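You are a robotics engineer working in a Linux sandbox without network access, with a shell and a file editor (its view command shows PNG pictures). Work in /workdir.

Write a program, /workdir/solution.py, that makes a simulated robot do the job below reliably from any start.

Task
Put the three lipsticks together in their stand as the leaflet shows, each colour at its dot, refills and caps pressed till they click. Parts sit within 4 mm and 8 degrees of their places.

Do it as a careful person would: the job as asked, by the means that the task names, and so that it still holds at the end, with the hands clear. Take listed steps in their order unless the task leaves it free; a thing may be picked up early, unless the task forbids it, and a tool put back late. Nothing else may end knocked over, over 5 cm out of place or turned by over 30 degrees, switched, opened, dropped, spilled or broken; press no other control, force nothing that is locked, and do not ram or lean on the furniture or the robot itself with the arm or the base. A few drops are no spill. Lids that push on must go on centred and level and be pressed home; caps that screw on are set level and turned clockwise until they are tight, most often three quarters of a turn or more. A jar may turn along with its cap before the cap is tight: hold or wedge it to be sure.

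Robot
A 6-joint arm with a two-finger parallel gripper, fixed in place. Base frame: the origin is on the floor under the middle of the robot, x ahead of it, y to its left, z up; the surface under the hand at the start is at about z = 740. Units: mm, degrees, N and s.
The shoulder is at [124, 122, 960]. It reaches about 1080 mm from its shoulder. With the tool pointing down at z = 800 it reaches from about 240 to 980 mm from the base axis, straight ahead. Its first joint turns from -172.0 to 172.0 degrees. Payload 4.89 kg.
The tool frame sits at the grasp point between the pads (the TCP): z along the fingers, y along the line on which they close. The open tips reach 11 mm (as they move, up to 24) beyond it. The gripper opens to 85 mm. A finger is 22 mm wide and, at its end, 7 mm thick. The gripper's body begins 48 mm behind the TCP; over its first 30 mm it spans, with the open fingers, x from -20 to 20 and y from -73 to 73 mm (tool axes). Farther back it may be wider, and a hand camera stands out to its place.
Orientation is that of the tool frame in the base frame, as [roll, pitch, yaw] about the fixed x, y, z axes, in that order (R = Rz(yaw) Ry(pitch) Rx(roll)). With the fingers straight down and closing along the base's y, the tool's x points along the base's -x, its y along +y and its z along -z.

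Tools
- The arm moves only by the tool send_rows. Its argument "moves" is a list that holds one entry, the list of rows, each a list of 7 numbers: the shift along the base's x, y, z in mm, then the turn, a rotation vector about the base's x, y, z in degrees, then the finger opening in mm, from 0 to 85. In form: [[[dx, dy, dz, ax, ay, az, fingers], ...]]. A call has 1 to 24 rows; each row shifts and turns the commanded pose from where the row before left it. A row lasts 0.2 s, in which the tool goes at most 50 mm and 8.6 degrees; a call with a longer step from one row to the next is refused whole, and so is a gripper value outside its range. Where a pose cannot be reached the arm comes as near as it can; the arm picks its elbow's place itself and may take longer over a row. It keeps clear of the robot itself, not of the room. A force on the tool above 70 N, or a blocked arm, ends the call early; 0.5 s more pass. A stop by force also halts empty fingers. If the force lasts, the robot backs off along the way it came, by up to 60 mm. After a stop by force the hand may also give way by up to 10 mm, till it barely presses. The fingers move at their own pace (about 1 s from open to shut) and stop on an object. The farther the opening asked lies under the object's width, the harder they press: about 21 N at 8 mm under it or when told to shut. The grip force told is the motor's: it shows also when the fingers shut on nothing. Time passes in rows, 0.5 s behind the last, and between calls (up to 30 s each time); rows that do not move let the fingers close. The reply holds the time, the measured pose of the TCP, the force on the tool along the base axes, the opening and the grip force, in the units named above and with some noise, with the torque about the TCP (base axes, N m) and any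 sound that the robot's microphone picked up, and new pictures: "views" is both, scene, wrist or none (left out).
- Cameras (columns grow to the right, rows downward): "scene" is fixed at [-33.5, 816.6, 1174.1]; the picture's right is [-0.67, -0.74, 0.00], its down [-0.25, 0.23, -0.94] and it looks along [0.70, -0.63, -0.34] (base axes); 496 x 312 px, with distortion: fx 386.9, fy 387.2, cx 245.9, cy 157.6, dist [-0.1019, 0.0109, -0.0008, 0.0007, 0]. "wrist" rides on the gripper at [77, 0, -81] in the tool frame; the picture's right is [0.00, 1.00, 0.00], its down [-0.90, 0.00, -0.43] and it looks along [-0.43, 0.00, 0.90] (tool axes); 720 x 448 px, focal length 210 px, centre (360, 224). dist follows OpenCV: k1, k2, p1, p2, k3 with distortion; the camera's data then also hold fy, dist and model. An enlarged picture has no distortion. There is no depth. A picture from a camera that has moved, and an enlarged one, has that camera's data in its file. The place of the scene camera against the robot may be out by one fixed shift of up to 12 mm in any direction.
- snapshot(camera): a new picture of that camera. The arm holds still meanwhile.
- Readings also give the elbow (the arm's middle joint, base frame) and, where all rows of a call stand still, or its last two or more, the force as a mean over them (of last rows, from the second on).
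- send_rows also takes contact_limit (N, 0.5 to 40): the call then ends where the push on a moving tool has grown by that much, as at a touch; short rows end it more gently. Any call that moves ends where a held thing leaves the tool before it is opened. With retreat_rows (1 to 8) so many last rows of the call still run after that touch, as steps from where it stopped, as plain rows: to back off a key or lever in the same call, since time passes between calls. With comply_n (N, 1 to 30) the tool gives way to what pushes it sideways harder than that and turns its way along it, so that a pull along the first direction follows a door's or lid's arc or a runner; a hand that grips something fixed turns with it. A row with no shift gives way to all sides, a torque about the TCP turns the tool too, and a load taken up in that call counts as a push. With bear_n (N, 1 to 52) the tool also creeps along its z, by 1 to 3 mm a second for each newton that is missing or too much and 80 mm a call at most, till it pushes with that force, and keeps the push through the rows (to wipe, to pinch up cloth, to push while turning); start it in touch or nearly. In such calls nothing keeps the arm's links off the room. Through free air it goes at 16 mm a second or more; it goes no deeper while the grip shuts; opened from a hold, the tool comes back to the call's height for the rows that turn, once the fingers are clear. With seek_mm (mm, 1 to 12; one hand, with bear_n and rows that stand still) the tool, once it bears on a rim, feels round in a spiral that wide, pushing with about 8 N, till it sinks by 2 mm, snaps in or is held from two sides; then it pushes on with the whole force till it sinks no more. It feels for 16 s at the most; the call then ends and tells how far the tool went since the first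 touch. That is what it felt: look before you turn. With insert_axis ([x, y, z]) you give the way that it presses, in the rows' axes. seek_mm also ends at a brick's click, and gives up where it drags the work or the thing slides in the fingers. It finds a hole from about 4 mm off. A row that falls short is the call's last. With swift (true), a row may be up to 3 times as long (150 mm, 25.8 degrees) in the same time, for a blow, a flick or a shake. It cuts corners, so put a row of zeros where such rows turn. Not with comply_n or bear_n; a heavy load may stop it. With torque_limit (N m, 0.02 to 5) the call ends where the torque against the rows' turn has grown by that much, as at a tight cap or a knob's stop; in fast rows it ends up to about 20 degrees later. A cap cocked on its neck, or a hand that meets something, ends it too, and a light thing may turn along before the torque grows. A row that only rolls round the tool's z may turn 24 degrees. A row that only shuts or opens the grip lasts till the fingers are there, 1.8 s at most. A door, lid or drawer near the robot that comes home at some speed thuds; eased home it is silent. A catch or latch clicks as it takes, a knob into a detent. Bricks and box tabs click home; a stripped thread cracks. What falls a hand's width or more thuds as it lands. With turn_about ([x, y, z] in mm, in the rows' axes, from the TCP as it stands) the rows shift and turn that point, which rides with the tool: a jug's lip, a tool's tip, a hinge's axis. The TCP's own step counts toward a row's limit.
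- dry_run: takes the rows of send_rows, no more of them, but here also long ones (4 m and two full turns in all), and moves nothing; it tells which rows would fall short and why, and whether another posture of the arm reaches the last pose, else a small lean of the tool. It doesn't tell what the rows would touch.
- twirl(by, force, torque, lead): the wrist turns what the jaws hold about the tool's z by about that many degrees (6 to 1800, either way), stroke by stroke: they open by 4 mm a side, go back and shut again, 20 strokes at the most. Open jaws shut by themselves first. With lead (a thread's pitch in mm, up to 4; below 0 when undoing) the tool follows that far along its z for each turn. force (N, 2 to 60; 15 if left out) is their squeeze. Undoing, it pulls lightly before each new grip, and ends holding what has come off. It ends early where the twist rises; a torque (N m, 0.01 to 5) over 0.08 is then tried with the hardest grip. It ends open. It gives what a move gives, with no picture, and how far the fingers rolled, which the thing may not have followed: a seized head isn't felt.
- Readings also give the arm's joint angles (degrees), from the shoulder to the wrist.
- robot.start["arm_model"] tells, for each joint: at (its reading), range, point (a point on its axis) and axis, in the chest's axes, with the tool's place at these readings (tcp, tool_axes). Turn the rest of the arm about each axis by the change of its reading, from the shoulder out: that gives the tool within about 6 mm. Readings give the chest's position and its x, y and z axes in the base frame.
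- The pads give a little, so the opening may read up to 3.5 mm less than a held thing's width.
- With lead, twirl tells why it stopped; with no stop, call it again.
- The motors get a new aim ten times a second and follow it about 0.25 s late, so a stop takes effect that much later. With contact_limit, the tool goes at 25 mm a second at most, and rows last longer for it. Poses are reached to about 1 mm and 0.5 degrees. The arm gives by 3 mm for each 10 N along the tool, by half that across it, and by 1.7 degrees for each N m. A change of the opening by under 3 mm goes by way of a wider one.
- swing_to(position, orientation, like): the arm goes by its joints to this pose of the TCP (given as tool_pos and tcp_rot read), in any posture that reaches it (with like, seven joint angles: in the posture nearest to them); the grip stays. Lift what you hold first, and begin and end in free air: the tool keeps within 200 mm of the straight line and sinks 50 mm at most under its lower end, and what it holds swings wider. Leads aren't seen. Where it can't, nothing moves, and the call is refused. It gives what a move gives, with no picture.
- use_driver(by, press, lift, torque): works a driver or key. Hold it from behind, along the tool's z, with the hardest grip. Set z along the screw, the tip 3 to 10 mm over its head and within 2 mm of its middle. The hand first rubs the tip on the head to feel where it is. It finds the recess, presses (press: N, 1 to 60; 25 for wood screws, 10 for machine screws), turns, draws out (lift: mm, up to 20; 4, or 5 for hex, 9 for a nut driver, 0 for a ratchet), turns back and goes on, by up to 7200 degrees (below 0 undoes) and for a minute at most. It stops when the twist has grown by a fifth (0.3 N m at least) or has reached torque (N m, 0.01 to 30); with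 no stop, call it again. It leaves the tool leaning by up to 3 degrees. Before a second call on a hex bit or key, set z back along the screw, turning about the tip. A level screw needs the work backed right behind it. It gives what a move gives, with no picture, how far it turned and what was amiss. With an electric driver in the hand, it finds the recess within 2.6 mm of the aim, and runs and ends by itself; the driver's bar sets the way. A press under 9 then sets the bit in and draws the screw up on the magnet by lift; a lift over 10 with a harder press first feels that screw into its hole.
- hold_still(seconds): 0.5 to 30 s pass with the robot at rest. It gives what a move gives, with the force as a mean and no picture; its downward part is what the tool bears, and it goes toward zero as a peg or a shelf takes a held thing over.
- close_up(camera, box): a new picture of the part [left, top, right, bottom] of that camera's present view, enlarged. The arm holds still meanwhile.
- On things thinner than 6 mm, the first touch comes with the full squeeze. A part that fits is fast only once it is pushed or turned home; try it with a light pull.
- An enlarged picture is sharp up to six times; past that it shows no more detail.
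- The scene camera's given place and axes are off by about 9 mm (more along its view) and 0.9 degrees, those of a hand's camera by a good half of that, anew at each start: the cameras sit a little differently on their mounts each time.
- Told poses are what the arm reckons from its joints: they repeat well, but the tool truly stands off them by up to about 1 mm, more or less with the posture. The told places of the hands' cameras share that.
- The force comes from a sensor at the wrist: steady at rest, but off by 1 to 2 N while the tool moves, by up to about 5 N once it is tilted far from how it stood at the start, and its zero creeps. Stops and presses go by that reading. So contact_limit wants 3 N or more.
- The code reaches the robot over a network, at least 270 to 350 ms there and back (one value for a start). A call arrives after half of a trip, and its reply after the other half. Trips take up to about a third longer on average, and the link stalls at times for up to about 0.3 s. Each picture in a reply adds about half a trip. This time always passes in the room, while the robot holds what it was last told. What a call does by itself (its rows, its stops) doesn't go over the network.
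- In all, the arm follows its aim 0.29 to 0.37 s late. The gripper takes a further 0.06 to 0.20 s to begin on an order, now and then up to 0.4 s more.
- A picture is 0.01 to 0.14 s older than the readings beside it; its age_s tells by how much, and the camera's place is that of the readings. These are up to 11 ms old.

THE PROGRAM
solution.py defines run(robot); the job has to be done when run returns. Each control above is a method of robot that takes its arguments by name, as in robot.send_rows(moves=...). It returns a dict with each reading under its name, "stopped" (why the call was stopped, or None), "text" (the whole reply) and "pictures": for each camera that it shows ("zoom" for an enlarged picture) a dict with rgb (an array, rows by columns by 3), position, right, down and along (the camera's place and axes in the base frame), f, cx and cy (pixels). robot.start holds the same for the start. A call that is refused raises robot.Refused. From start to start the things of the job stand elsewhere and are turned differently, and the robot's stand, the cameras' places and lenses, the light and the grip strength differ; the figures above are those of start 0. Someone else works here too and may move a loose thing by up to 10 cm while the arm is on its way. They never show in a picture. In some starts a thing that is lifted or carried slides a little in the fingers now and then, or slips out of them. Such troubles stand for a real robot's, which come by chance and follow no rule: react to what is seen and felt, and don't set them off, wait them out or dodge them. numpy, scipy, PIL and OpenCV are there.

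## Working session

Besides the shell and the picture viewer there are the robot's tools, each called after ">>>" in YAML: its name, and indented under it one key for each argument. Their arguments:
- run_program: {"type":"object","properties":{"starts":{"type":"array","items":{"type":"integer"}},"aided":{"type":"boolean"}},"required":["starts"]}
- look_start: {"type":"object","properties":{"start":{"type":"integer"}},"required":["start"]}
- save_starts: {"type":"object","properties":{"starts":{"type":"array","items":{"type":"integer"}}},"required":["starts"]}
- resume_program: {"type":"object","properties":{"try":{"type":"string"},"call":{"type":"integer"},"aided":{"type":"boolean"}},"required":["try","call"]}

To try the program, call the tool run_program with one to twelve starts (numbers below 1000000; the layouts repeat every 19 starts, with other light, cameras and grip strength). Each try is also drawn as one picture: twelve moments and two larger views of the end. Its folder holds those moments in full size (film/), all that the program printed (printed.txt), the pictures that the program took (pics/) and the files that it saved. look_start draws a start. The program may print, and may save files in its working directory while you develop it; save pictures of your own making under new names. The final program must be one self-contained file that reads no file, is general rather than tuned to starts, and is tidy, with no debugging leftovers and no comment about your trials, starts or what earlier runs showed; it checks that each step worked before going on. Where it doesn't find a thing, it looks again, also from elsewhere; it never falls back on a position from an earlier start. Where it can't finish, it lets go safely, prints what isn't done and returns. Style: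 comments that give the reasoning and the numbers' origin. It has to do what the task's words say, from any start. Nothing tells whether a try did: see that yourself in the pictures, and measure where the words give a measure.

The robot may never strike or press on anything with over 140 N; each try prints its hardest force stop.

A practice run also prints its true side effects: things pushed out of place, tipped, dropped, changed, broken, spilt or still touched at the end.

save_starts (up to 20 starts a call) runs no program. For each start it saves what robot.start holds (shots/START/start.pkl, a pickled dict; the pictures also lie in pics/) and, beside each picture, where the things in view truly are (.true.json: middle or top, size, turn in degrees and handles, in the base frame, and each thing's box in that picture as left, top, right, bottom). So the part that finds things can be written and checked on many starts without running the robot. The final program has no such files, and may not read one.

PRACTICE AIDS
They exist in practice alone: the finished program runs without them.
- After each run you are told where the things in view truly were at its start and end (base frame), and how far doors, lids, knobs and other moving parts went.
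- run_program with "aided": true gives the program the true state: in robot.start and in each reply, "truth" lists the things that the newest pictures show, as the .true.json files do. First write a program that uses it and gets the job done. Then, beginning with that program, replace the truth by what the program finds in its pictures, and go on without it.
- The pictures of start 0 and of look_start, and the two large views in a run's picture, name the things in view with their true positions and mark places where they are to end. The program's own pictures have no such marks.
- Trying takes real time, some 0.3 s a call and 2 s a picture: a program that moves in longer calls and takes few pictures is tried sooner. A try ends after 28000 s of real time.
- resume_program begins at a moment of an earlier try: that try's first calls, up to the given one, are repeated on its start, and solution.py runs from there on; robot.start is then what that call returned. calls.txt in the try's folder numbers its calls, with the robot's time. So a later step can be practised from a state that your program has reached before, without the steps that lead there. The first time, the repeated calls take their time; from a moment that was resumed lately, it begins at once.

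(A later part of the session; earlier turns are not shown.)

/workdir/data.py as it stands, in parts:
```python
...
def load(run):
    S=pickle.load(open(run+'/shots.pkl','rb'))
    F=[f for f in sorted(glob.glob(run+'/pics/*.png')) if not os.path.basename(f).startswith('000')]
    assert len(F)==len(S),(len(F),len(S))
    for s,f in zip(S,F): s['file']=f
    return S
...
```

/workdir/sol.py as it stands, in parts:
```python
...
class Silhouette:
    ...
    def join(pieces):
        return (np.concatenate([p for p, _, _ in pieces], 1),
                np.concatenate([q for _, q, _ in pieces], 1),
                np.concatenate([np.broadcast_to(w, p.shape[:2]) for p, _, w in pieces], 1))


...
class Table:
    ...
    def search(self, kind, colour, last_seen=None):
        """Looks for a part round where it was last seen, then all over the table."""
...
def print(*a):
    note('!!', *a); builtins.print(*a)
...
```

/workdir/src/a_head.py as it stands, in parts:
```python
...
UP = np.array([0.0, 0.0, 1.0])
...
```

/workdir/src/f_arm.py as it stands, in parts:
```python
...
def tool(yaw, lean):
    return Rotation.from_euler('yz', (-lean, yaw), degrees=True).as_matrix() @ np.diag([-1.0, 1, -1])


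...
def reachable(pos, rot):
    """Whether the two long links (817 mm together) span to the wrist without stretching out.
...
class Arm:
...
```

>>> run_program:
  starts: [28,29,30,31,32,33,34,35,36,37]
  aided: true

```text
start 28: the program ran to its end; ended at 335 s after 204 calls; force stops 0; side effects: none; picture: runs/018_start28/film.png
truly, at the start (base frame, mm): lipstick stand middle [586.0, 218.0, 752.0], turned 83.0 degrees; red lipstick case middle [654.0, -130.0, 758.0], turned -177.0 degrees; orange lipstick case middle [490.0, 216.0, 758.0], turned -117.0 degrees; purple lipstick case middle [611.0, 51.0, 762.0], turned 67.0 degrees; red refill middle [635.0, 469.0, 777.0], turned 89.0 degrees; clear cap middle [587.0, 494.0, 766.0], turned -164.0 degrees; orange refill middle [634.0, 409.0, 777.0], turned 89.0 degrees; clear cap middle [537.0, 351.0, 762.0], turned 142.0 degrees; purple refill middle [636.0, 529.0, 777.0], turned 89.0 degrees; clear cap middle [664.0, 178.0, 762.0], turned -144.0 degrees; refill tray middle [595.0, 470.0, 751.0], turned -91.0 degrees; lipstick leaflet middle [833.0, 231.0, 873.0], turned -83.0 degrees
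truly, at the end (base frame, mm): lipstick stand middle [584.0, 214.0, 752.0], turned 83.0 degrees; red lipstick case middle [573.0, 160.0, 766.0], turned -125.0 degrees; orange lipstick case middle [580.0, 214.0, 766.0], turned -106.0 degrees; purple lipstick case middle [586.0, 269.0, 766.0], turned 94.0 degrees; red refill middle [573.0, 160.0, 789.0], turned 113.0 degrees; clear cap middle [586.0, 269.0, 807.0], turned -180.0 degrees; orange refill middle [580.0, 214.0, 789.0], turned 91.0 degrees; clear cap middle [573.0, 160.0, 807.0], turned 123.0 degrees; purple refill middle [586.0, 269.0, 789.0], turned 74.0 degrees; clear cap middle [580.0, 214.0, 807.0], turned -123.0 degrees; lipstick case tray middle [605.0, 5.0, 745.0], turned -91.0 degrees; lipstick leaflet middle [833.0, 231.0, 873.0], turned -83.0 degrees; refill tray middle [595.0, 470.0, 751.0], turned -91.0 degrees

start 29: the program ran to its end; ended at 337 s after 206 calls; force stops 0; side effects: none; picture: runs/018_start29/film.png
truly, at the start (base frame, mm): lipstick stand middle [451.0, 473.0, 752.0], turned -134.0 degrees; red lipstick case middle [602.0, 549.0, 758.0], turned 8.0 degrees; orange lipstick case middle [687.0, 189.0, 758.0], turned -150.0 degrees; purple lipstick case middle [499.0, 594.0, 758.0], turned -29.0 degrees; red refill middle [370.0, 740.0, 777.0], turned 135.0 degrees; clear cap middle [284.0, 723.0, 766.0], turned 74.0 degrees; orange refill middle [412.0, 698.0, 777.0], turned 135.0 degrees; clear cap middle [284.0, 630.0, 762.0], turned -83.0 degrees; purple refill middle [327.0, 783.0, 777.0], turned 135.0 degrees; clear cap middle [700.0, 334.0, 766.0], turned -170.0 degrees; refill tray middle [342.0, 712.0, 751.0], turned -45.0 degrees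; lipstick case tray middle [637.0, 363.0, 745.0], turned -42.0 degrees; lipstick leaflet middle [670.0, 720.0, 873.0], turned -37.0 degrees
truly, at the end (base frame, mm): lipstick stand middle [451.0, 473.0, 752.0], turned -134.0 degrees; red lipstick case middle [493.0, 509.0, 766.0], turned 102.0 degrees; orange lipstick case middle [454.0, 469.0, 766.0], turned -116.0 degrees; purple lipstick case middle [416.0, 430.0, 766.0], turned -32.0 degrees; red refill middle [493.0, 509.0, 789.0], turned 118.0 degrees; clear cap middle [454.0, 469.0, 807.0], turned 51.0 degrees; orange refill middle [454.0, 469.0, 789.0], turned 92.0 degrees; clear cap middle [493.0, 509.0, 807.0], turned -106.0 degrees; purple refill middle [416.0, 430.0, 789.0], turned 84.0 degrees; clear cap middle [416.0, 430.0, 807.0], turned -148.0 degrees; lipstick case tray middle [637.0, 363.0, 745.0], turned -42.0 degrees; lipstick leaflet middle [670.0, 720.0, 873.0], turned -37.0 degrees; refill tray middle [342.0, 712.0, 751.0], turned -45.0 degrees
red case: it is not where it was

start 30: the program ran to its end; ended at 354 s after 206 calls; force stops 0; side effects: none; picture: runs/018_start30/film.png
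truly, at the start (base frame, mm): lipstick stand middle [560.0, 326.0, 752.0], turned -175.0 degrees; red lipstick case middle [653.0, 22.0, 762.0], turned 71.0 degrees; orange lipstick case middle [580.0, 427.0, 758.0], turned 41.0 degrees; purple lipstick case middle [547.0, 164.0, 762.0], turned -108.0 degrees; red refill middle [640.0, 566.0, 777.0], turned 92.0 degrees; clear cap middle [477.0, 513.0, 762.0], turned 139.0 degrees; orange refill middle [643.0, 506.0, 777.0], turned 92.0 degrees; clear cap middle [604.0, 516.0, 766.0], turned -47.0 degrees; purple refill middle [638.0, 626.0, 777.0], turned 92.0 degrees; clear cap middle [715.0, 338.0, 762.0], turned -8.0 degrees; lipstick case tray middle [584.0, 83.0, 745.0], turned -90.0 degrees
truly, at the end (base frame, mm): lipstick stand middle [560.0, 326.0, 752.0], turned -175.0 degrees; red lipstick case middle [616.0, 326.0, 766.0], turned 105.0 degrees; orange lipstick case middle [561.0, 321.0, 766.0], turned 55.0 degrees; purple lipstick case middle [506.0, 317.0, 766.0], turned -90.0 degrees; red refill middle [616.0, 326.0, 789.0], turned 78.0 degrees; clear cap middle [506.0, 317.0, 807.0], turned 123.0 degrees; orange refill middle [561.0, 321.0, 789.0], turned 174.0 degrees; clear cap middle [561.0, 321.0, 807.0], turned -68.0 degrees; purple refill middle [506.0, 317.0, 789.0], turned 81.0 degrees; clear cap middle [616.0, 326.0, 807.0], turned -4.0 degrees; lipstick leaflet middle [852.0, 360.0, 873.0], turned -90.0 degrees; refill tray middle [600.0, 564.0, 751.0], turned -88.0 degrees; lipstick case tray middle [584.0, 83.0, 745.0], turned -90.0 degrees
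red case: it is not where it was

start 31: the program ran to its end; ended at 342 s after 196 calls; force stops 0; side effects: none; picture: runs/018_start31/film.png
truly, at the start (base frame, mm): lipstick stand middle [583.0, 288.0, 752.0], turned 120.0 degrees; red lipstick case middle [553.0, -93.0, 758.0], turned -157.0 degrees; orange lipstick case middle [616.0, 143.0, 762.0], turned -175.0 degrees; purple lipstick case middle [506.0, 135.0, 758.0], turned -75.0 degrees; red refill middle [704.0, 528.0, 777.0], turned 87.0 degrees; clear cap middle [494.0, 454.0, 762.0], turned -148.0 degrees; orange refill middle [700.0, 468.0, 777.0], turned 87.0 degrees; clear cap middle [543.0, 511.0, 762.0], turned -23.0 degrees; purple refill middle [707.0, 587.0, 777.0], turned 87.0 degrees; clear cap middle [726.0, -25.0, 766.0], turned -143.0 degrees; lipstick case tray middle [659.0, 58.0, 745.0], turned -92.0 degrees; lipstick leaflet middle [899.0, 354.0, 873.0], turned -82.0 degrees
truly, at the end (base frame, mm): lipstick stand middle [583.0, 287.0, 752.0], turned 120.0 degrees; red lipstick case middle [606.0, 237.0, 766.0], turned -153.0 degrees; orange lipstick case middle [579.0, 284.0, 766.0], turned -116.0 degrees; purple lipstick case middle [552.0, 332.0, 766.0], turned -54.0 degrees; red refill middle [606.0, 237.0, 789.0], turned 27.0 degrees; clear cap middle [606.0, 237.0, 807.0], turned 160.0 degrees; orange refill middle [579.0, 284.0, 789.0], turned 125.0 degrees; clear cap middle [579.0, 284.0, 807.0], turned 4.0 degrees; purple refill middle [552.0, 332.0, 789.0], turned 109.0 degrees; clear cap middle [552.0, 332.0, 807.0], turned -107.0 degrees; lipstick case tray middle [659.0, 58.0, 745.0], turned -92.0 degrees; lipstick leaflet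 middle [899.0, 354.0, 873.0], turned -82.0 degrees; refill tray middle [664.0, 530.0, 751.0], turned -93.0 degrees

start 32: the program ran to its end; ended at 313 s after 189 calls; force stops 0; side effects: none; picture: runs/018_start32/film.png
truly, at the start (base frame, mm): lipstick stand middle [561.0, 157.0, 752.0], turned 5.0 degrees; red lipstick case middle [508.0, -45.0, 758.0], turned -113.0 degrees; orange lipstick case middle [744.0, 145.0, 758.0], turned 125.0 degrees; purple lipstick case middle [540.0, 262.0, 758.0], turned -9.0 degrees; red refill middle [695.0, 441.0, 777.0], turned 93.0 degrees; clear cap middle [632.0, 517.0, 766.0], turned -160.0 degrees; orange refill middle [699.0, 381.0, 777.0], turned 93.0 degrees; clear cap middle [443.0, 434.0, 762.0], turned -78.0 degrees; purple refill middle [692.0, 501.0, 777.0], turned 93.0 degrees; clear cap middle [770.0, -119.0, 762.0], turned 133.0 degrees; refill tray middle [656.0, 439.0, 751.0], turned -87.0 degrees
truly, at the end (base frame, mm): lipstick stand middle [561.0, 157.0, 752.0], turned 5.0 degrees; red lipstick case middle [506.0, 157.0, 766.0], turned -88.0 degrees; orange lipstick case middle [561.0, 161.0, 766.0], turned 132.0 degrees; purple lipstick case middle [615.0, 166.0, 766.0], turned -21.0 degrees; red refill middle [506.0, 157.0, 789.0], turned 77.0 degrees; clear cap middle [561.0, 161.0, 807.0], turned 176.0 degrees; orange refill middle [561.0, 161.0, 789.0], turned 64.0 degrees; clear cap middle [506.0, 157.0, 807.0], turned -107.0 degrees; purple refill middle [615.0, 166.0, 789.0], turned 56.0 degrees; clear cap middle [615.0, 166.0, 807.0], turned 159.0 degrees; lipstick case tray middle [645.0, -48.0, 745.0], turned -90.0 degrees; refill tray middle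 [656.0, 439.0, 751.0], turned -87.0 degrees; lipstick leaflet middle [892.0, 215.0, 873.0], turned -88.0 degrees

start 33: the program ran to its end; ended at 355 s after 202 calls; force stops 0; side effects: none; picture: runs/018_start33/film.png
truly, at the start (base frame, mm): lipstick stand middle [682.0, -29.0, 752.0], turned 160.0 degrees; red lipstick case middle [637.0, -393.0, 758.0], turned -167.0 degrees; orange lipstick case middle [589.0, 65.0, 758.0], turned -71.0 degrees; purple lipstick case middle [764.0, -163.0, 762.0], turned -43.0 degrees; red refill middle [718.0, 262.0, 777.0], turned 101.0 degrees; clear cap middle [667.0, 293.0, 766.0], turned 165.0 degrees; orange refill middle [729.0, 203.0, 777.0], turned 101.0 degrees; clear cap middle [677.0, 199.0, 766.0], turned -53.0 degrees; purple refill middle [707.0, 321.0, 777.0], turned 101.0 degrees; clear cap middle [831.0, -296.0, 762.0], turned -159.0 degrees; lipstick case tray middle [695.0, -248.0, 745.0], turned -90.0 degrees; lipstick leaflet middle [949.0, -6.0, 873.0], turned -81.0 degrees
truly, at the end (base frame, mm): lipstick stand middle [682.0, -29.0, 752.0], turned 161.0 degrees; red lipstick case middle [732.0, -51.0, 766.0], turned -137.0 degrees; orange lipstick case middle [680.0, -33.0, 766.0], turned -70.0 degrees; purple lipstick case middle [628.0, -15.0, 766.0], turned -32.0 degrees; red refill middle [732.0, -51.0, 789.0], turned 75.0 degrees; clear cap middle [732.0, -51.0, 807.0], turned 134.0 degrees; orange refill middle [680.0, -33.0, 789.0], turned 141.0 degrees; clear cap middle [628.0, -15.0, 807.0], turned -72.0 degrees; purple refill middle [628.0, -15.0, 789.0], turned 43.0 degrees; clear cap middle [680.0, -33.0, 807.0], turned -140.0 degrees; lipstick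 leaflet middle [949.0, -6.0, 873.0], turned -81.0 degrees; lipstick case tray middle [695.0, -248.0, 745.0], turned -90.0 degrees; refill tray middle [679.0, 254.0, 751.0], turned -79.0 degrees

start 34: the program ran to its end; ended at 352 s after 215 calls; force stops 0; side effects: none; picture: runs/018_start34/film.png
truly, at the start (base frame, mm): lipstick stand middle [587.0, 180.0, 752.0], turned 79.0 degrees; red lipstick case middle [625.0, -29.0, 762.0], turned -103.0 degrees; orange lipstick case middle [734.0, -157.0, 758.0], turned 68.0 degrees; purple lipstick case middle [498.0, -204.0, 758.0], turned 138.0 degrees; red refill middle [638.0, 441.0, 777.0], turned 83.0 degrees; clear cap middle [537.0, 502.0, 766.0], turned -172.0 degrees; orange refill middle [631.0, 381.0, 777.0], turned 83.0 degrees; clear cap middle [526.0, 412.0, 766.0], turned -159.0 degrees; purple refill middle [646.0, 500.0, 777.0], turned 83.0 degrees; clear cap middle [672.0, 95.0, 762.0], turned 18.0 degrees; refill tray middle [599.0, 445.0, 751.0], turned -97.0 degrees
truly, at the end (base frame, mm): lipstick stand middle [587.0, 180.0, 752.0], turned 79.0 degrees; red lipstick case middle [572.0, 127.0, 766.0], turned -72.0 degrees; orange lipstick case middle [583.0, 181.0, 766.0], turned 115.0 degrees; purple lipstick case middle [593.0, 235.0, 766.0], turned -179.0 degrees; red refill middle [572.0, 127.0, 789.0], turned 90.0 degrees; clear cap middle [583.0, 181.0, 807.0], turned 176.0 degrees; orange refill middle [583.0, 181.0, 789.0], turned 83.0 degrees; clear cap middle [593.0, 235.0, 807.0], turned -177.0 degrees; purple refill middle [593.0, 235.0, 789.0], turned 66.0 degrees; clear cap middle [572.0, 127.0, 807.0], turned 38.0 degrees; lipstick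 case tray middle [555.0, -42.0, 745.0], turned -95.0 degrees; lipstick leaflet middle [828.0, 209.0, 873.0], turned -94.0 degrees; refill tray middle [599.0, 445.0, 751.0], turned -97.0 degrees

start 35: the program ran to its end; ended at 311 s after 192 calls; force stops 0; side effects: none; picture: runs/018_start35/film.png
truly, at the start (base frame, mm): lipstick stand middle [564.0, 202.0, 752.0], turned 171.0 degrees; red lipstick case middle [550.0, 93.0, 758.0], turned 118.0 degrees; orange lipstick case middle [617.0, -148.0, 758.0], turned -29.0 degrees; purple lipstick case middle [515.0, 21.0, 758.0], turned -20.0 degrees; red refill middle [685.0, 462.0, 777.0], turned 90.0 degrees; clear cap middle [630.0, 575.0, 762.0], turned 96.0 degrees; orange refill middle [685.0, 402.0, 777.0], turned 90.0 degrees; clear cap middle [547.0, 441.0, 762.0], turned -134.0 degrees; purple refill middle [685.0, 522.0, 777.0], turned 90.0 degrees; clear cap middle [782.0, -67.0, 762.0], turned -61.0 degrees
truly, at the end (base frame, mm): lipstick stand middle [564.0, 202.0, 752.0], turned 171.0 degrees; red lipstick case middle [617.0, 189.0, 766.0], turned 130.0 degrees; orange lipstick case middle [563.0, 198.0, 766.0], turned -4.0 degrees; purple lipstick case middle [509.0, 206.0, 766.0], turned 2.0 degrees; red refill middle [617.0, 189.0, 789.0], turned 72.0 degrees; clear cap middle [617.0, 189.0, 807.0], turned 74.0 degrees; orange refill middle [563.0, 198.0, 789.0], turned 64.0 degrees; clear cap middle [509.0, 206.0, 807.0], turned -147.0 degrees; purple refill middle [509.0, 206.0, 789.0], turned 53.0 degrees; clear cap middle [563.0, 198.0, 807.0], turned -35.0 degrees; lipstick leaflet middle [865.0, 238.0, 873.0], turned -92.0 degrees; lipstick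 case tray middle [645.0, 4.0, 745.0], turned -91.0 degrees; refill tray middle [645.0, 462.0, 751.0], turned -90.0 degrees

start 36: the program ran to its end; ended at 349 s after 203 calls; force stops 0; side effects: none; picture: runs/018_start36/film.png
truly, at the start (base frame, mm): lipstick stand middle [613.0, 334.0, 752.0], turned -79.0 degrees; red lipstick case middle [491.0, 335.0, 758.0], turned 39.0 degrees; orange lipstick case middle [499.0, 74.0, 758.0], turned 168.0 degrees; purple lipstick case middle [657.0, 51.0, 762.0], turned -18.0 degrees; red refill middle [632.0, 559.0, 777.0], turned 92.0 degrees; clear cap middle [573.0, 727.0, 762.0], turned 54.0 degrees; orange refill middle [634.0, 499.0, 777.0], turned 92.0 degrees; clear cap middle [586.0, 586.0, 766.0], turned -116.0 degrees; purple refill middle [629.0, 619.0, 777.0], turned 92.0 degrees; clear cap middle [729.0, 61.0, 762.0], turned -77.0 degrees; lipstick case tray middle [595.0, 102.0, 745.0], turned -90.0 degrees; refill tray middle [592.0, 557.0, 751.0], turned -88.0 degrees
truly, at the end (base frame, mm): lipstick stand middle [613.0, 334.0, 752.0], turned -79.0 degrees; red lipstick case middle [607.0, 389.0, 766.0], turned 52.0 degrees; orange lipstick case middle [617.0, 336.0, 766.0], turned -156.0 degrees; purple lipstick case middle [628.0, 281.0, 766.0], turned 4.0 degrees; red refill middle [607.0, 389.0, 789.0], turned 143.0 degrees; clear cap middle [628.0, 281.0, 807.0], turned 25.0 degrees; orange refill middle [617.0, 336.0, 789.0], turned 97.0 degrees; clear cap middle [607.0, 389.0, 807.0], turned -114.0 degrees; purple refill middle [628.0, 281.0, 789.0], turned 101.0 degrees; clear cap middle [617.0, 336.0, 807.0], turned -36.0 degrees; lipstick leaflet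 middle [819.0, 436.0, 873.0], turned -84.0 degrees; refill tray middle [592.0, 557.0, 751.0], turned -88.0 degrees; lipstick case tray middle [595.0, 102.0, 745.0], turned -90.0 degrees

start 37: the program ran to its end; ended at 346 s after 199 calls; force stops 0; side effects: none; picture: runs/018_start37/film.png
truly, at the start (base frame, mm): lipstick stand middle [576.0, 155.0, 752.0], turned -7.0 degrees; red lipstick case middle [671.0, -178.0, 758.0], turned 67.0 degrees; orange lipstick case middle [582.0, 68.0, 758.0], turned 73.0 degrees; purple lipstick case middle [475.0, -91.0, 758.0], turned 143.0 degrees; red refill middle [648.0, 426.0, 777.0], turned 85.0 degrees; clear cap middle [458.0, 380.0, 762.0], turned -42.0 degrees; orange refill middle [642.0, 366.0, 777.0], turned 85.0 degrees; clear cap middle [476.0, 304.0, 762.0], turned -100.0 degrees; purple refill middle [653.0, 485.0, 777.0], turned 85.0 degrees; clear cap middle [665.0, 80.0, 762.0], turned -86.0 degrees; refill tray middle [608.0, 430.0, 751.0], turned -95.0 degrees
truly, at the end (base frame, mm): lipstick stand middle [576.0, 155.0, 752.0], turned -7.0 degrees; red lipstick case middle [522.0, 166.0, 766.0], turned 102.0 degrees; orange lipstick case middle [577.0, 160.0, 766.0], turned 85.0 degrees; purple lipstick case middle [632.0, 154.0, 766.0], turned 171.0 degrees; red refill middle [522.0, 166.0, 789.0], turned 68.0 degrees; clear cap middle [632.0, 154.0, 807.0], turned -71.0 degrees; orange refill middle [577.0, 160.0, 789.0], turned 54.0 degrees; clear cap middle [577.0, 160.0, 807.0], turned -119.0 degrees; purple refill middle [632.0, 154.0, 789.0], turned 60.0 degrees; clear cap middle [522.0, 166.0, 807.0], turned 1.0 degrees; lipstick case tray middle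 [595.0, -48.0, 745.0], turned -90.0 degrees; refill tray middle [608.0, 430.0, 751.0], turned -95.0 degrees; lipstick leaflet middle [845.0, 263.0, 873.0], turned -84.0 degrees
```

```bash
cd /workdir; for f in runs/018_*/log.txt; do echo "== $f"; awk '/^   true/{t=$0} /^hold/{h=$0} /^grip/{g=$0} /^SLID/{print "   ",g; print t; print "   ",h} /^(SEEK|PRESS)/{print "   ",i; print "   ",$0} /^INSERT/{i=$0}' $f | cut -c1-150; done
```

```text
== runs/018_start28/log.txt
    INSERT case nudges 1 [-0.38  0.08] short 13.30 
    SEEK -0.09 
    INSERT case nudges 5 [ 0.62 -0.05] short 14.30 
    SEEK -0.10 
    INSERT case nudges 0 [-0.32  0.1 ] short 13.20 
    SEEK -0.20 
== runs/018_start29/log.txt
== runs/018_start30/log.txt
== runs/018_start31/log.txt
    INSERT case nudges 0 [ 0.23 -0.  ] short 13.40 
    SEEK 0.30 
    INSERT case nudges 5 [-0.56 -0.09] short 13.70 
    SEEK 0.00 
    INSERT case nudges 0 [ 0.1  -0.09] short 13.90 
    SEEK -0.10 
== runs/018_start32/log.txt
== runs/018_start33/log.txt
    INSERT case nudges 0 [-0.09 -0.4 ] short 13.10 
    SEEK 0.01 
== runs/018_start34/log.txt
    INSERT case nudges 0 [ 0.1  -0.11] short 14.50 
    SEEK 0.02 
    INSERT case nudges 3 [-0.19  0.25] short 14.70 
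    SEEK 0.10 
== runs/018_start35/log.txt
== runs/018_start36/log.txt
== runs/018_start37/log.txt
```

```bash
cd /workdir && for s in 28 31 34; do echo == $s; grep -E '^mount' runs/018_start$s/log.txt | cut -c1-150; grep -B7 -A3 '^SEEK' runs/018_start$s/log.txt | grep -v 'clos' | grep -E '^(hold|INSERT|SEEK|  #)' | cut -c1-125 | head -24; grep -E '^(seated|stand|choose)' runs/018_start$s/log.txt | head -12 | cut -c1-100; done
```

```text
== 28
mount [ 5.38  2.79  7.6  -0.28  0.17 -0.14] [585.56 218.25  82.78] 0.09
hold < case [588.63 272.92 774.42]  s=0.43> [ 0.04  0.02 -0.  ] free [-0.23 -0.01  0.1 ] -0.00 0.00
  #41 send 74.70 [587.7, 273.6, 813.6] F [-0.2, 0.4, 0.1] o 21.30    
  #42 send 76.00 [588.5, 272.9, 812.8] F [-0.2, 0.1, 0.0] o 21.30    
  #43 send 77.70 [588.1, 272.6, 806.9] F [-0.6, 0.3, 0.1] o 21.30  stopped in row 4: the force on the tool changed by as much
INSERT case nudges 1 [-0.38  0.08] short 13.30 
  #44 send 84.70 [585.0, 270.2, 793.5] F [-1.6, 0.1, 0.4] o 20.40  stopped in row 3: it sank and bears again, or is held from
SEEK -0.09 
  #45 send 86.30 [585.8, 270.8, 793.4] F [-0.8, 0.5, -0.2] o 36.40    
  #46 send 88.10 [585.2, 270.7, 900.3] F [-0.6, 0.3, -0.2] o 36.40    
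  #63 send 109.60 [579.7, 217.6, 813.8] F [-0.3, -0.1, -0.3] o 21.60    
  #64 send 110.90 [579.9, 216.0, 813.9] F [-0.5, 0.2, -0.4] o 21.60    
  #65 send 112.30 [579.1, 216.7, 813.9] F [-0.4, 0.2, 0.0] o 21.60    
  #66 send 113.60 [580.1, 217.5, 813.8] F [-0.9, -0.1, 0.2] o 21.60    
  #67 send 115.30 [580.2, 217.4, 808.3] F [-1.1, -0.1, 0.5] o 21.60  stopped in row 4: the force on the tool changed by as mu
INSERT case nudges 5 [ 0.62 -0.05] short 14.30 
  #68 send 119.20 [580.0, 217.1, 793.9] F [-0.4, 0.1, 1.1] o 21.60  stopped in row 3: it sank and bears again, or is held fro
SEEK -0.10 
  #69 send 120.80 [580.0, 217.1, 793.9] F [-0.7, 0.1, -0.1] o 36.40    
  #70 send 122.50 [579.4, 217.1, 900.1] F [-0.2, 0.0, -0.1] o 36.40    
hold < case [573.02 161.85 773.54]  s=0.44> [ 0.06  0.02 -0.  ] free [ 0.02  0.01 -0.1 ] -0.00 -0.00
  #84 send 142.90 [573.5, 162.2, 814.4] F [-0.9, 0.4, 0.1] o 21.30    
  #85 send 144.80 [573.3, 162.0, 807.3] F [-0.9, 0.3, -0.8] o 21.30  stopped in row 5: the force on the tool changed by as mu
INSERT case nudges 0 [-0.32  0.1 ] short 13.20 
  #86 send 152.40 [572.2, 158.3, 793.9] F [-0.5, 0.4, 0.8] o 20.40  stopped in row 3: it sank and bears again, or is held fro
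choose 37.17 0.00 0
choose 28.28 0.00 0.30
stand 3 [ 0.09 -0.15 -0.  ]
seated < case [585.84 271.42 748.  ]  s=0.59> [-2.36 -1.8   0.  ]
choose 31.81 0.00 0
choose 16.85 14.97 -0.10
stand 2 [-1.97 -2.16  0.64]
seated < case [579.5  216.63 748.  ]  s=0.59> [0.19 0.19 0.  ]
choose 104.35 0.00 0
choose 13.78 14.99 0.10
stand 3 [ 0.23  0.29 -0.08]
seated < case [571.7  159.04 748.  ]  s=0.57> [-1.46 -3.07  0.  ]
== 31
mount [-2.48 -0.77  2.44  0.42 -0.19 -0.52] [583.34 288.24 119.56] 0.08
hold < case [552.34 334.05 774.1 ]  s=0.43> [-0.    0.06 -0.  ] free [-0.07  0.   -0.02] -0.00 -0.00
  #41 send 78.70 [552.5, 334.1, 814.0] F [0.6, 0.3, -0.1] o 22.10    
  #42 send 80.60 [552.5, 333.8, 807.3] F [0.0, 0.2, -0.8] o 22.10  stopped in row 5: the force on the tool changed by as much
INSERT case nudges 0 [ 0.23 -0.  ] short 13.40 
  #43 send 88.30 [551.5, 331.7, 794.2] F [0.3, -0.1, -0.4] o 22.10  stopped in row 3: it sank and bears again, or is held fro
SEEK 0.30 
  #44 send 89.90 [551.6, 332.0, 794.2] F [-0.1, 0.1, -0.1] o 36.00    
  #45 send 91.70 [551.5, 332.4, 899.9] F [0.4, 0.1, -0.5] o 36.00    
  #62 send 116.50 [579.0, 285.6, 814.0] F [0.2, 0.3, -0.2] o 21.40    
  #63 send 118.00 [579.1, 285.6, 814.0] F [0.0, -0.1, -0.1] o 21.40    
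  #64 send 119.40 [579.9, 285.2, 813.9] F [0.5, 0.2, -0.1] o 21.40    
  #65 send 120.80 [579.9, 285.2, 814.0] F [0.7, 0.1, -0.1] o 21.40    
  #66 send 122.80 [579.3, 285.0, 808.0] F [0.4, 0.3, 0.5] o 21.40  stopped in row 5: the force on the tool changed by as much
INSERT case nudges 5 [-0.56 -0.09] short 13.70 
  #67 send 126.00 [579.2, 285.0, 794.3] F [0.0, 0.3, 1.4] o 21.40  stopped in row 3: it sank and bears again, or is held from
SEEK 0.00 
  #68 send 127.60 [579.2, 285.0, 794.3] F [0.5, 0.0, 0.1] o 37.00    
  #69 send 129.50 [579.8, 285.2, 899.6] F [0.6, 0.6, -0.7] o 37.00    
hold < case [606.21 236.94 774.65]  s=0.44> [0.06 0.02 0.  ] free [ 0.22 -0.01 -0.2 ] 0.00 0.00
  #83 send 151.30 [607.1, 237.3, 813.7] F [0.2, 0.3, -0.2] o 21.40    
  #84 send 153.20 [607.5, 236.9, 808.1] F [-0.2, -0.4, 0.7] o 21.40  stopped in row 5: the force on the tool changed by as mu
INSERT case nudges 0 [ 0.1  -0.09] short 13.90 
  #85 send 157.20 [607.4, 236.6, 794.1] F [0.1, 0.4, 1.4] o 21.40  stopped in row 3: it sank and bears again, or is held from
SEEK -0.10 
choose 75.82 0.00 0
choose 68.37 0.00 -0.10
stand 3 [0.18 0.1  0.02]
seated < case [551.79 332.51 748.  ]  s=0.56> [-0.75 -1.5   0.  ]
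choose 15.71 0.00 0
choose 16.88 44.99 -0.00
stand 2 [-0.3  -1.16  0.28]
seated < case [579.25 284.66 748.  ]  s=0.57> [-0.15 -0.34  0.  ]
choose 117.67 0.00 0
choose 13.06 -30.00 -0.10
stand 3 [ 0.23 -0.1  -0.14]
seated < case [606.66 236.66 748.  ]  s=0.55> [-0.23 -0.49  0.  ]
== 34
mount [ 0.42 -1.8  -4.98 -0.48 -0.39 -0.19] [586.37 180.2   79.23] 0.09
hold < case [592.   234.76 773.89]  s=0.40> [ 0.    0.04 -0.  ] free [-0.51 -0.    0.18] -0.01 0.02
  #41 send 78.80 [593.2, 234.9, 814.4] F [-0.1, -0.5, 0.5] o 20.40    
  #42 send 80.50 [593.5, 234.8, 808.6] F [-0.1, -0.4, 0.9] o 20.40  stopped in row 5: the force on the tool changed by as muc
INSERT case nudges 0 [ 0.1  -0.11] short 14.50 
  #43 send 84.50 [592.5, 233.9, 794.1] F [-0.2, -0.2, 1.4] o 20.40  stopped in row 3: it sank and bears again, or is held fro
SEEK 0.02 
  #44 send 86.00 [592.5, 233.9, 794.1] F [-0.2, -0.1, 0.3] o 36.50    
  #45 send 87.80 [592.6, 233.8, 899.9] F [-0.4, -0.4, 0.1] o 36.50    
  #82 send 142.80 [573.3, 127.1, 814.2] F [-0.1, -0.1, 0.5] o 21.60    
  #83 send 144.10 [572.5, 127.9, 814.4] F [0.0, -0.3, -0.1] o 21.60    
  #84 send 145.50 [572.3, 126.5, 814.3] F [-0.1, 0.2, 0.2] o 21.60    
  #85 send 146.90 [573.0, 127.0, 814.2] F [-0.2, -0.2, 0.1] o 21.60    
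  #86 send 148.60 [573.0, 126.7, 808.6] F [0.0, 0.1, 0.5] o 21.60  stopped in row 4: the force on the tool changed by as much
INSERT case nudges 3 [-0.19  0.25] short 14.70 
  #87 send 152.60 [572.0, 126.6, 794.0] F [0.4, -0.3, 1.7] o 21.60  stopped in row 3: it sank and bears again, or is held fro
SEEK 0.10 
  #88 send 154.10 [572.0, 126.6, 794.0] F [0.5, -0.4, 1.2] o 36.50    
  #89 send 155.90 [572.0, 126.5, 899.2] F [0.0, -0.5, 0.6] o 36.50    
choose 149.75 0.00 0
choose 85.29 0.00 0.30
stand 3 [ 0.29 -0.12 -0.04]
seated < case [591.79 234.26 748.  ]  s=0.56> [-0.86 -0.68  0.  ]
choose 74.38 0.00 0
choose 17.27 15.03 -0.20
stand 2 [-0.12  0.03  0.02]
seated < case [582.25 181.21 748.  ]  s=0.55> [0.04 0.26 0.  ]
choose 54.41 0.00 0
choose 14.33 15.02 -0.30
stand 3 [ 0.48  0.27 -0.23]
seated < case [571.73 127.13 748.  ]  s=0.53> [-0.45 -0.11  0.  ]
```

```bash
cd /workdir && cat > slides.py <<'E'
import sys,glob,re,numpy as np
H={'case':36,'refill':66,'cap':45}
def arr(s): return np.array(re.search(r'\[([^\]]*)\]',s).group(1).split(),float)
for f in sorted(glob.glob(f'runs/{sys.argv[1]}_*/log.txt')):
    out=[];g=None;cur=None
    for l in open(f):
        if l.startswith('grip'): g=arr(l); cur=[]; out.append(cur)
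        if l.startswith('   true') and g is not None:
            k=[k for k in H if k in l]
            if not k: continue
            t=arr(l); cur.append((t[0]-g[0],t[2]+H[k[0]]/2-g[2],float(l.split()[-1])))
    print(f[5:17],' '.join('%+.1f/%+.1f/%d'%(*np.mean(c,0)[:2],np.max(c,0)[2]) if c else '-' for c in out))
E
python3 slides.py 018
```

```text
018_start28/ -0.3/+0.1/0 -0.4/+0.2/0 -0.7/-0.1/1 +0.2/-0.3/1 +0.3/-0.2/1 -1.2/-0.1/1 -0.6/-0.2/0 -0.7/-0.3/0 -0.6/-0.4/0
018_start29/ -0.7/+0.3/0 -0.7/+0.0/0 +0.1/-0.4/0 -0.2/-0.1/1 -0.7/-0.4/1 -0.6/-0.2/1 -0.2/-0.3/1 -0.8/-0.1/0 -0.8/+1.4/0
018_start30/ -0.1/-0.0/1 -0.6/-0.4/0 -0.6/-0.1/1 -0.9/-0.3/1 -0.5/-0.3/0 -0.5/-0.7/1 +0.1/-0.4/0 -0.0/-0.6/0 -0.5/-0.0/0
018_start31/ +0.8/+0.2/1 +0.7/-0.2/1 +0.5/-0.1/0 +0.8/-0.2/1 +1.3/-0.2/1 +0.8/-0.9/1 +0.5/-0.4/0 +0.8/-0.2/0 +1.0/-0.2/0
018_start32/ +0.2/-0.1/0 +0.5/-0.0/0 -0.3/+0.3/0 +0.1/-0.5/0 +1.3/+0.3/0 +0.6/+0.1/0 +0.3/+0.1/1 +0.8/+0.2/1 +0.1/+0.4/0
018_start33/ -0.3/-0.1/1 +0.1/-0.1/1 +0.4/+0.3/1 +0.1/-0.4/1 +0.6/+0.1/1 +0.9/-0.1/0 +0.0/-0.3/1 +0.5/-0.3/0 +0.4/+0.0/0
018_start34/ -0.3/-0.2/0 -1.3/+0.1/1 -0.5/+0.2/0 -0.1/-0.6/1 +0.3/-0.7/1 +0.3/-0.2/0 +0.4/+0.0/1 +0.1/-0.1/0 +0.1/-0.1/0
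018_start35/ +0.1/-2.3/0 -0.2/-0.1/0 +0.1/-0.2/1 +0.5/-0.9/0 +0.5/+0.1/1 +0.2/+0.3/1 +0.3/-0.1/0 +0.4/-0.2/0 +0.6/-0.0/0
018_start36/ -1.3/+0.2/1 -1.0/-0.5/1 -1.1/-0.2/0 -0.4/+0.1/1 -0.4/-0.2/0 -1.4/-0.1/1 -0.9/+0.3/0 -1.1/-0.3/1 -0.4/-0.0/0
018_start37/ +0.5/+0.2/0 +0.5/-0.3/0 +0.9/-0.4/1 +0.4/+0.1/0 +0.6/-0.1/0 +0.4/-0.2/1 +0.9/+0.5/0 +0.4/+0.0/0 +1.2/+0.2/1
```

```bash
cd /workdir && grep -m1 -B8 -A22 '^grip' runs/018_start35/log.txt | grep -v clos | cut -c1-140; echo; tail -32 runs/018_start29/log.txt | grep -E 'true|hold|grip|INSERT' | cut -c1-140
```

```text
see <purple case [515.26  21.53 740.  ]  s=0.41> [-0.34  0.26  0.  ]
  #31 send 61.70 [515.8, 21.7, 809.7] F [0.1, -0.1, 0.4] o 40.00    
see <purple case [515.15  21.53 740.  ]  s=0.51> [-0.11  0.    0.  ]
floor <purple case [515.18  21.53 740.  ]  s=0.47> <purple case [513.34  21.46 744.  ]  s=0.30>
  #33 send 64.50 [515.8, 21.8, 785.4] F [0.7, -0.2, 0.2] o 40.00    {'contact_limit': 4}
  #34 send 66.30 [515.8, 21.7, 785.5] F [0.3, 0.1, 0.2] o 20.50    
grip 20.50 [ 0.54  0.09 45.5 ]
choose 56.85 0.00 -0.10
  #35 send 68.00 [515.3, 21.9, 900.1] F [0.1, -0.3, 0.1] o 20.50    
  #36 send 70.20 [509.3, 207.8, 900.2] F [0.9, -0.1, -0.1] o 20.50    
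   true purple lipstick case [ 0.74 -0.73 25.19] tilt 0
stand 1 [0.08 0.17 0.  ]
   true purple lipstick case [ 0.74 -0.73 25.19] tilt 0
hold < case [510.79 208.89 854.97]  s=0.39> [-1.93  0.41 -0.  ] free [ 1.2  -0.01 -1.89] -0.00 0.04
  #39 send 73.40 [507.4, 206.5, 819.2] F [0.1, 0.5, 0.0] o 20.50    
   true purple lipstick case [ 0.49 -0.2  25.2 ] tilt 0
hold < case [508.3  207.38 774.01]  s=0.35> [-0.13  0.07 -0.  ] free [ 1.56 -0.03 -2.11] 0.00 0.03
  #41 send 75.50 [508.4, 207.0, 813.8] F [0.8, 0.2, -0.4] o 20.50    
  #42 send 76.80 [507.6, 206.7, 812.8] F [0.4, 0.2, 0.2] o 20.50    
  #43 send 79.50 [508.6, 206.5, 791.1] F [1.2, 0.1, 0.9] o 20.50    {'contact_limit': 8}
INSERT case nudges 1 [ 0.24 -0.23] short -2.40 
  #44 send 81.00 [507.5, 206.1, 791.3] F [0.4, 0.2, 0.3] o 36.30    
  #45 send 82.70 [507.3, 206.4, 900.0] F [-0.3, 0.3, -0.3] o 36.30    
seated < case [507.49 206.69 748.  ]  s=0.53> [-1.27 -1.01  0.  ]
choose 113.17 0.00 0

grip 21.30 [ 0.49 -0.15 47.7 ]
   true clear cap [-0.3   0.52 26.6 ] tilt 0
   true clear cap [-0.3   0.52 26.6 ] tilt 0
hold < cap [492.07 508.25 852.04]  s=0.45> [0.84 0.28 0.  ] free [-0.6   0.    0.33] -0.01 0.02
   true clear cap [-0.44  0.51 26.7 ] tilt 0
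hold < cap [491.86 508.36 831.91]  s=0.46> [-0.06  0.04 -0.  ] free [-0.54 -0.02  0.31] -0.01 0.03
INSERT cap nudges 0 [-0.18  0.05] short 1.61 snap
```

```bash
cd /workdir && python3 -c "
import pickle
s=pickle.load(open('shots/0/start.pkl','rb'))
m=s['arm_model']
for k,v in (m.items() if isinstance(m,dict) else enumerate(m)):
    if isinstance(v,list) and isinstance(v[0],dict):
        for j in v: print(j)
    else: print(k,v)
" | cut -c1-200
cat src/a_head.py src/b_view.py src/f_arm.py > solution.py; cat >> solution.py <<'E'
def run(robot):
    arm=Arm(robot)
    def rows(p0,R0,p1,R1): return [*(p1-p0), *Rotation.from_matrix(R1@R0.T).as_rotvec(degrees=True), 40]
    shown=0
    for r in (400,520,640,760):
        for lean in (35,-55):
            out=''
            for side in range(-150,151,30):
                p=np.array([60.+r,0,900]); P,R=arm.pos,arm.rot; rs=[]
                for q,S in [(p,tool(0,0)),(p,tool(side,0))]+[(p,tool(side,lean*t)) for t in (.33,.66,1)]+[(p-UP*130,tool(side,lean))]:
                    rs.append([float(x) for x in rows(P,R,q,S)]); P,R=q,S
                t=robot.dry_run(moves=[rs])['text']
                bad='short' in t and 'no row' not in t.lower()
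                if shown<2 and bad==bool(shown): print(t[:300]); shown+=1
                out+=' %d:%s%s'%(side,'X' if bad else '.', '' if reachable(p-UP*130,tool(side,lean)) and reachable(p,tool(side,lean)) else 'u')
            print(r,lean,out)
E
```

```text
at [-27.64, -6.37, 0.0, 113.62, 107.28, 90.05, -27.77]
range [[-170.0, 170.0], [-95.0, 112.0], [0.0, 0.0], [2.0, 164.0], [-66.0, 273.0], [-170.0, 170.0], [-175.0, 175.0]]
point [[60.0, 0.0, 0.0], [124.0, 122.3, 0.0], [124.0, 122.3, 0.0], [21.5, 28.1, 422.4], [353.1, -145.6, 306.1], [412.0, -33.1, 306.1], [500.6, -79.6, 206.2]]
axis [[0.0, 0.0, 1.0], [0.4639, 0.8859, 0.0], [0.0, 0.0, 0.0], [0.4639, 0.8859, 0.0], [-0.4639, -0.8859, 0.0], [-0.8859, 0.4639, -0.0006], [0.0001, -0.001, -1.0]]
slides [False, False, False, False, False, False, False]
tcp [500.6, -79.7, 64.2]
tool_axes [[-1.0, -0.0024, -0.0001], [-0.0024, 1.0, -0.001], [0.0001, -0.001, -1.0]]
```

>>> run_program:
  starts: [0]
  aided: true

```text
start 0: the program ran to its end; ended at 33 s after 88 calls; force stops 0; side effects: none; picture: runs/019_start0/film.png
truly, at the start (base frame, mm): lipstick stand middle [524.0, 246.0, 752.0], turned 24.0 degrees; red lipstick case middle [581.0, -105.0, 758.0], turned 40.0 degrees; orange lipstick case middle [523.0, 93.0, 758.0], turned 169.0 degrees; purple lipstick case middle [763.0, 189.0, 758.0], turned 153.0 degrees; red refill middle [719.0, 534.0, 777.0], turned 82.0 degrees; clear cap middle [508.0, 502.0, 762.0], turned 15.0 degrees; orange refill middle [711.0, 474.0, 777.0], turned 82.0 degrees; clear cap middle [509.0, 404.0, 762.0], turned 75.0 degrees; purple refill middle [727.0, 593.0, 777.0], turned 82.0 degrees; clear cap middle [688.0, 39.0, 766.0], turned -105.0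 degrees; lipstick case tray middle [647.0, 37.0, 745.0], turned -84.0 degrees
truly, at the end (base frame, mm): lipstick stand middle [524.0, 246.0, 752.0], turned 24.0 degrees; red lipstick case middle [581.0, -105.0, 758.0], turned 40.0 degrees; orange lipstick case middle [523.0, 93.0, 758.0], turned 169.0 degrees; purple lipstick case middle [763.0, 189.0, 758.0], turned 153.0 degrees; red refill middle [719.0, 534.0, 777.0], turned 82.0 degrees; clear cap middle [508.0, 502.0, 762.0], turned 15.0 degrees; orange refill middle [711.0, 474.0, 777.0], turned 82.0 degrees; clear cap middle [509.0, 404.0, 762.0], turned 75.0 degrees; purple refill middle [727.0, 593.0, 777.0], turned 82.0 degrees; clear cap middle [688.0, 39.0, 766.0], turned -105.0 degrees; lipstick case tray middle [647.0, 37.0, 745.0], turned -84.0 degrees
every row is in reach
would fall short: row 6 (row 6: the arm would meet the robot's body; short by 106.0 mm and 0.0 degrees; no clear posture reaches the last pose from here; it does with the tool turned by [-12.0, 0.0, -9.0] degrees about the base axes)
400 35  -150:. -120:. -90:. -60:. -30:. 0:X 30:. 60:. 90:. 120:. 150:.
400 -55  -150:X -120:. -90:. -60:. -30:. 0:. 30:. 60:. 90:. 120:. 150:X
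520 35  -150:. -120:. -90:. -60:. -30:. 0:. 30:. 60:. 90:. 120:. 150:.
520 -55  -150:. -120:. -90:. -60:. -30:. 0:. 30:. 60:. 90:. 120:. 150:.
640 35  -150:. -120:. -90:. -60:. -30:. 0:. 30:. 60:. 90:. 120:. 150:.
640 -55  -150:. -120:. -90:. -60:. -30:. 0:. 30:. 60:. 90:. 120:. 150:.
760 35  -150:.u -120:. -90:. -60:. -30:. 0:. 30:. 60:. 90:. 120:. 150:.u
760 -55  -150:. -120:. -90:. -60:.u -30:Xu 0:Xu 30:Xu 60:. 90:. 120:. 150:.
```

```bash
cd /workdir && for f in runs/01[68]_*/log.txt; do echo "${f:5:11} $(grep -c '^stock' $f) | $(grep '^stock' $f | sed -E 's/stock <[a-z]* (..)[a-z]* .*s=0(\...)>/\1\2/' | head -13 | tr '\n' ' ') | $(grep '^leaflet' $f | awk '{print $NF}' | tr '\n' ' ') $(grep '^mount' $f | awk '{print $NF}' | tr '\n' ' ') see $(grep '^see' $f | grep -o 's=0\...' | sort | head -2 | tr '\n' ' ')"; done
```

```text
016_start22 13 | ca.58 ca.46 ca.43 ca.39 re.36 re.35 ca.34 re.34 ca.33 ca.04 re.03 ca.03 re.01  | 0.67 0.78  0.07  see s=0.00 s=0.44 
016_start23 19 | ca.43 ca.42 re.41 ca.39 re.39 ca.38 ca.38 re.35 ca.34 ca.14 ca.09 ca.08 ca.08  | 0.61 0.71  0.14  see s=0.40 s=0.42 
016_start24 16 | ca.59 re.48 re.46 ca.45 ca.44 ca.42 ca.41 ca.39 re.38 ca.11 ca.10 ca.08 ca.05  | 0.61 0.78  0.13  see s=0.00 s=0.44 
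016_start25 15 | ca.48 re.46 ca.45 re.44 ca.40 ca.39 re.37 ca.36 ca.28 ca.06 ca.04 ca.04 ca.02  | 0.70 0.73  0.12  see s=0.46 s=0.47 
016_start26 16 | ca.57 re.44 re.43 ca.43 re.38 ca.38 ca.38 ca.36 ca.35 ca.08 ca.08 ca.04 ca.04  | 0.81 0.77  0.06  see s=0.46 s=0.48 
016_start27 16 | re.45 ca.45 ca.44 re.44 ca.43 ca.41 ca.39 re.36 ca.32 ca.10 ca.08 ca.07 ca.05  | 0.59 0.79  0.17  see s=0.01 s=0.49 
018_start28 16 | re.42 ca.42 ca.41 ca.40 re.40 ca.39 ca.39 re.37 ca.32 ca.06 ca.05 ca.05 ca.05  | 0.62 0.76  0.09  see s=0.40 s=0.43 
018_start29 19 | ca.54 ca.44 re.43 re.42 ca.39 ca.37 re.37 ca.34 ca.34 ca.10 ca.07 ca.07 ca.07  | 0.55 0.76  0.18  see s=0.00 s=0.41 
018_start30 14 | ca.42 ca.41 ca.40 re.39 re.36 re.36 ca.34 ca.33 ca.32 ca.06 ca.03 re.03 ca.02  | 0.53 0.72  0.09  see s=0.00 s=0.45 
018_start31 15 | ca.50 ca.43 ca.40 re.38 ca.38 re.38 re.36 ca.36 ca.33 ca.07 ca.06 ca.04 re.01  | 0.70 0.69  0.08  see s=0.44 s=0.44 
018_start32 17 | ca.47 re.47 ca.46 ca.44 re.44 re.40 ca.40 ca.37 ca.36 ca.11 ca.10 ca.10 ca.04  | 0.81 0.78  0.05  see s=0.44 s=0.50 
018_start33 14 | re.40 re.38 ca.37 re.37 ca.34 ca.31 ca.31 ca.31 ca.30 ca.09 ca.07 ca.06 re.01  | 0.64 0.73  0.08  see s=0.39 s=0.45 
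018_start34 17 | ca.45 ca.43 ca.42 ca.42 re.42 ca.42 re.40 re.37 ca.31 ca.28 ca.11 ca.07 ca.07  | 0.71 0.76  0.09  see s=0.45 s=0.46 
018_start35 18 | ca.44 ca.44 re.43 ca.42 ca.40 re.39 re.38 ca.36 ca.31 ca.10 ca.09 ca.08 ca.07  | 0.67 0.74  0.14  see s=0.41 s=0.43 
018_start36 16 | ca.45 ca.44 ca.40 ca.39 re.36 ca.35 ca.35 re.35 re.35 ca.09 ca.07 ca.07 ca.05  | 0.64 0.68  0.10  see s=0.44 s=0.45 
018_start37 17 | ca.47 ca.46 ca.44 ca.43 re.42 re.39 ca.38 re.36 ca.35 ca.07 ca.07 ca.06 ca.05  | 0.58 0.77  0.05  see s=0.43 s=0.43 
```

```bash
cd /workdir && grep '^stock' runs/018_start34/log.txt | sed -n 1,11p; grep '^stock' runs/016_start25/log.txt | sed -n 9,9p
```

```text
stock <clear cap [526.25 412.88 743.25]  s=0.45>
stock <purple case [ 498.39 -204.43  738.5 ]  s=0.43>
stock <orange case [ 735.04 -156.72  740.25]  s=0.42>
stock <clear cap [537.37 502.39 743.12]  s=0.42>
stock <red refill [638.15 440.38 745.38]  s=0.42>
stock <red case [625.56 -29.44 743.25]  s=0.42>
stock <purple refill [645.39 499.81 744.88]  s=0.40>
stock <orange refill [631.16 381.59 744.62]  s=0.37>
stock <clear cap [671.95  95.41 740.38]  s=0.31>
stock <orange case [ 763.77 -170.68  735.62]  s=0.28>
stock <purple case [ 497.95 -189.06  743.75]  s=0.11>
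stock <orange case [328.03 529.19 739.5 ]  s=0.28>
```

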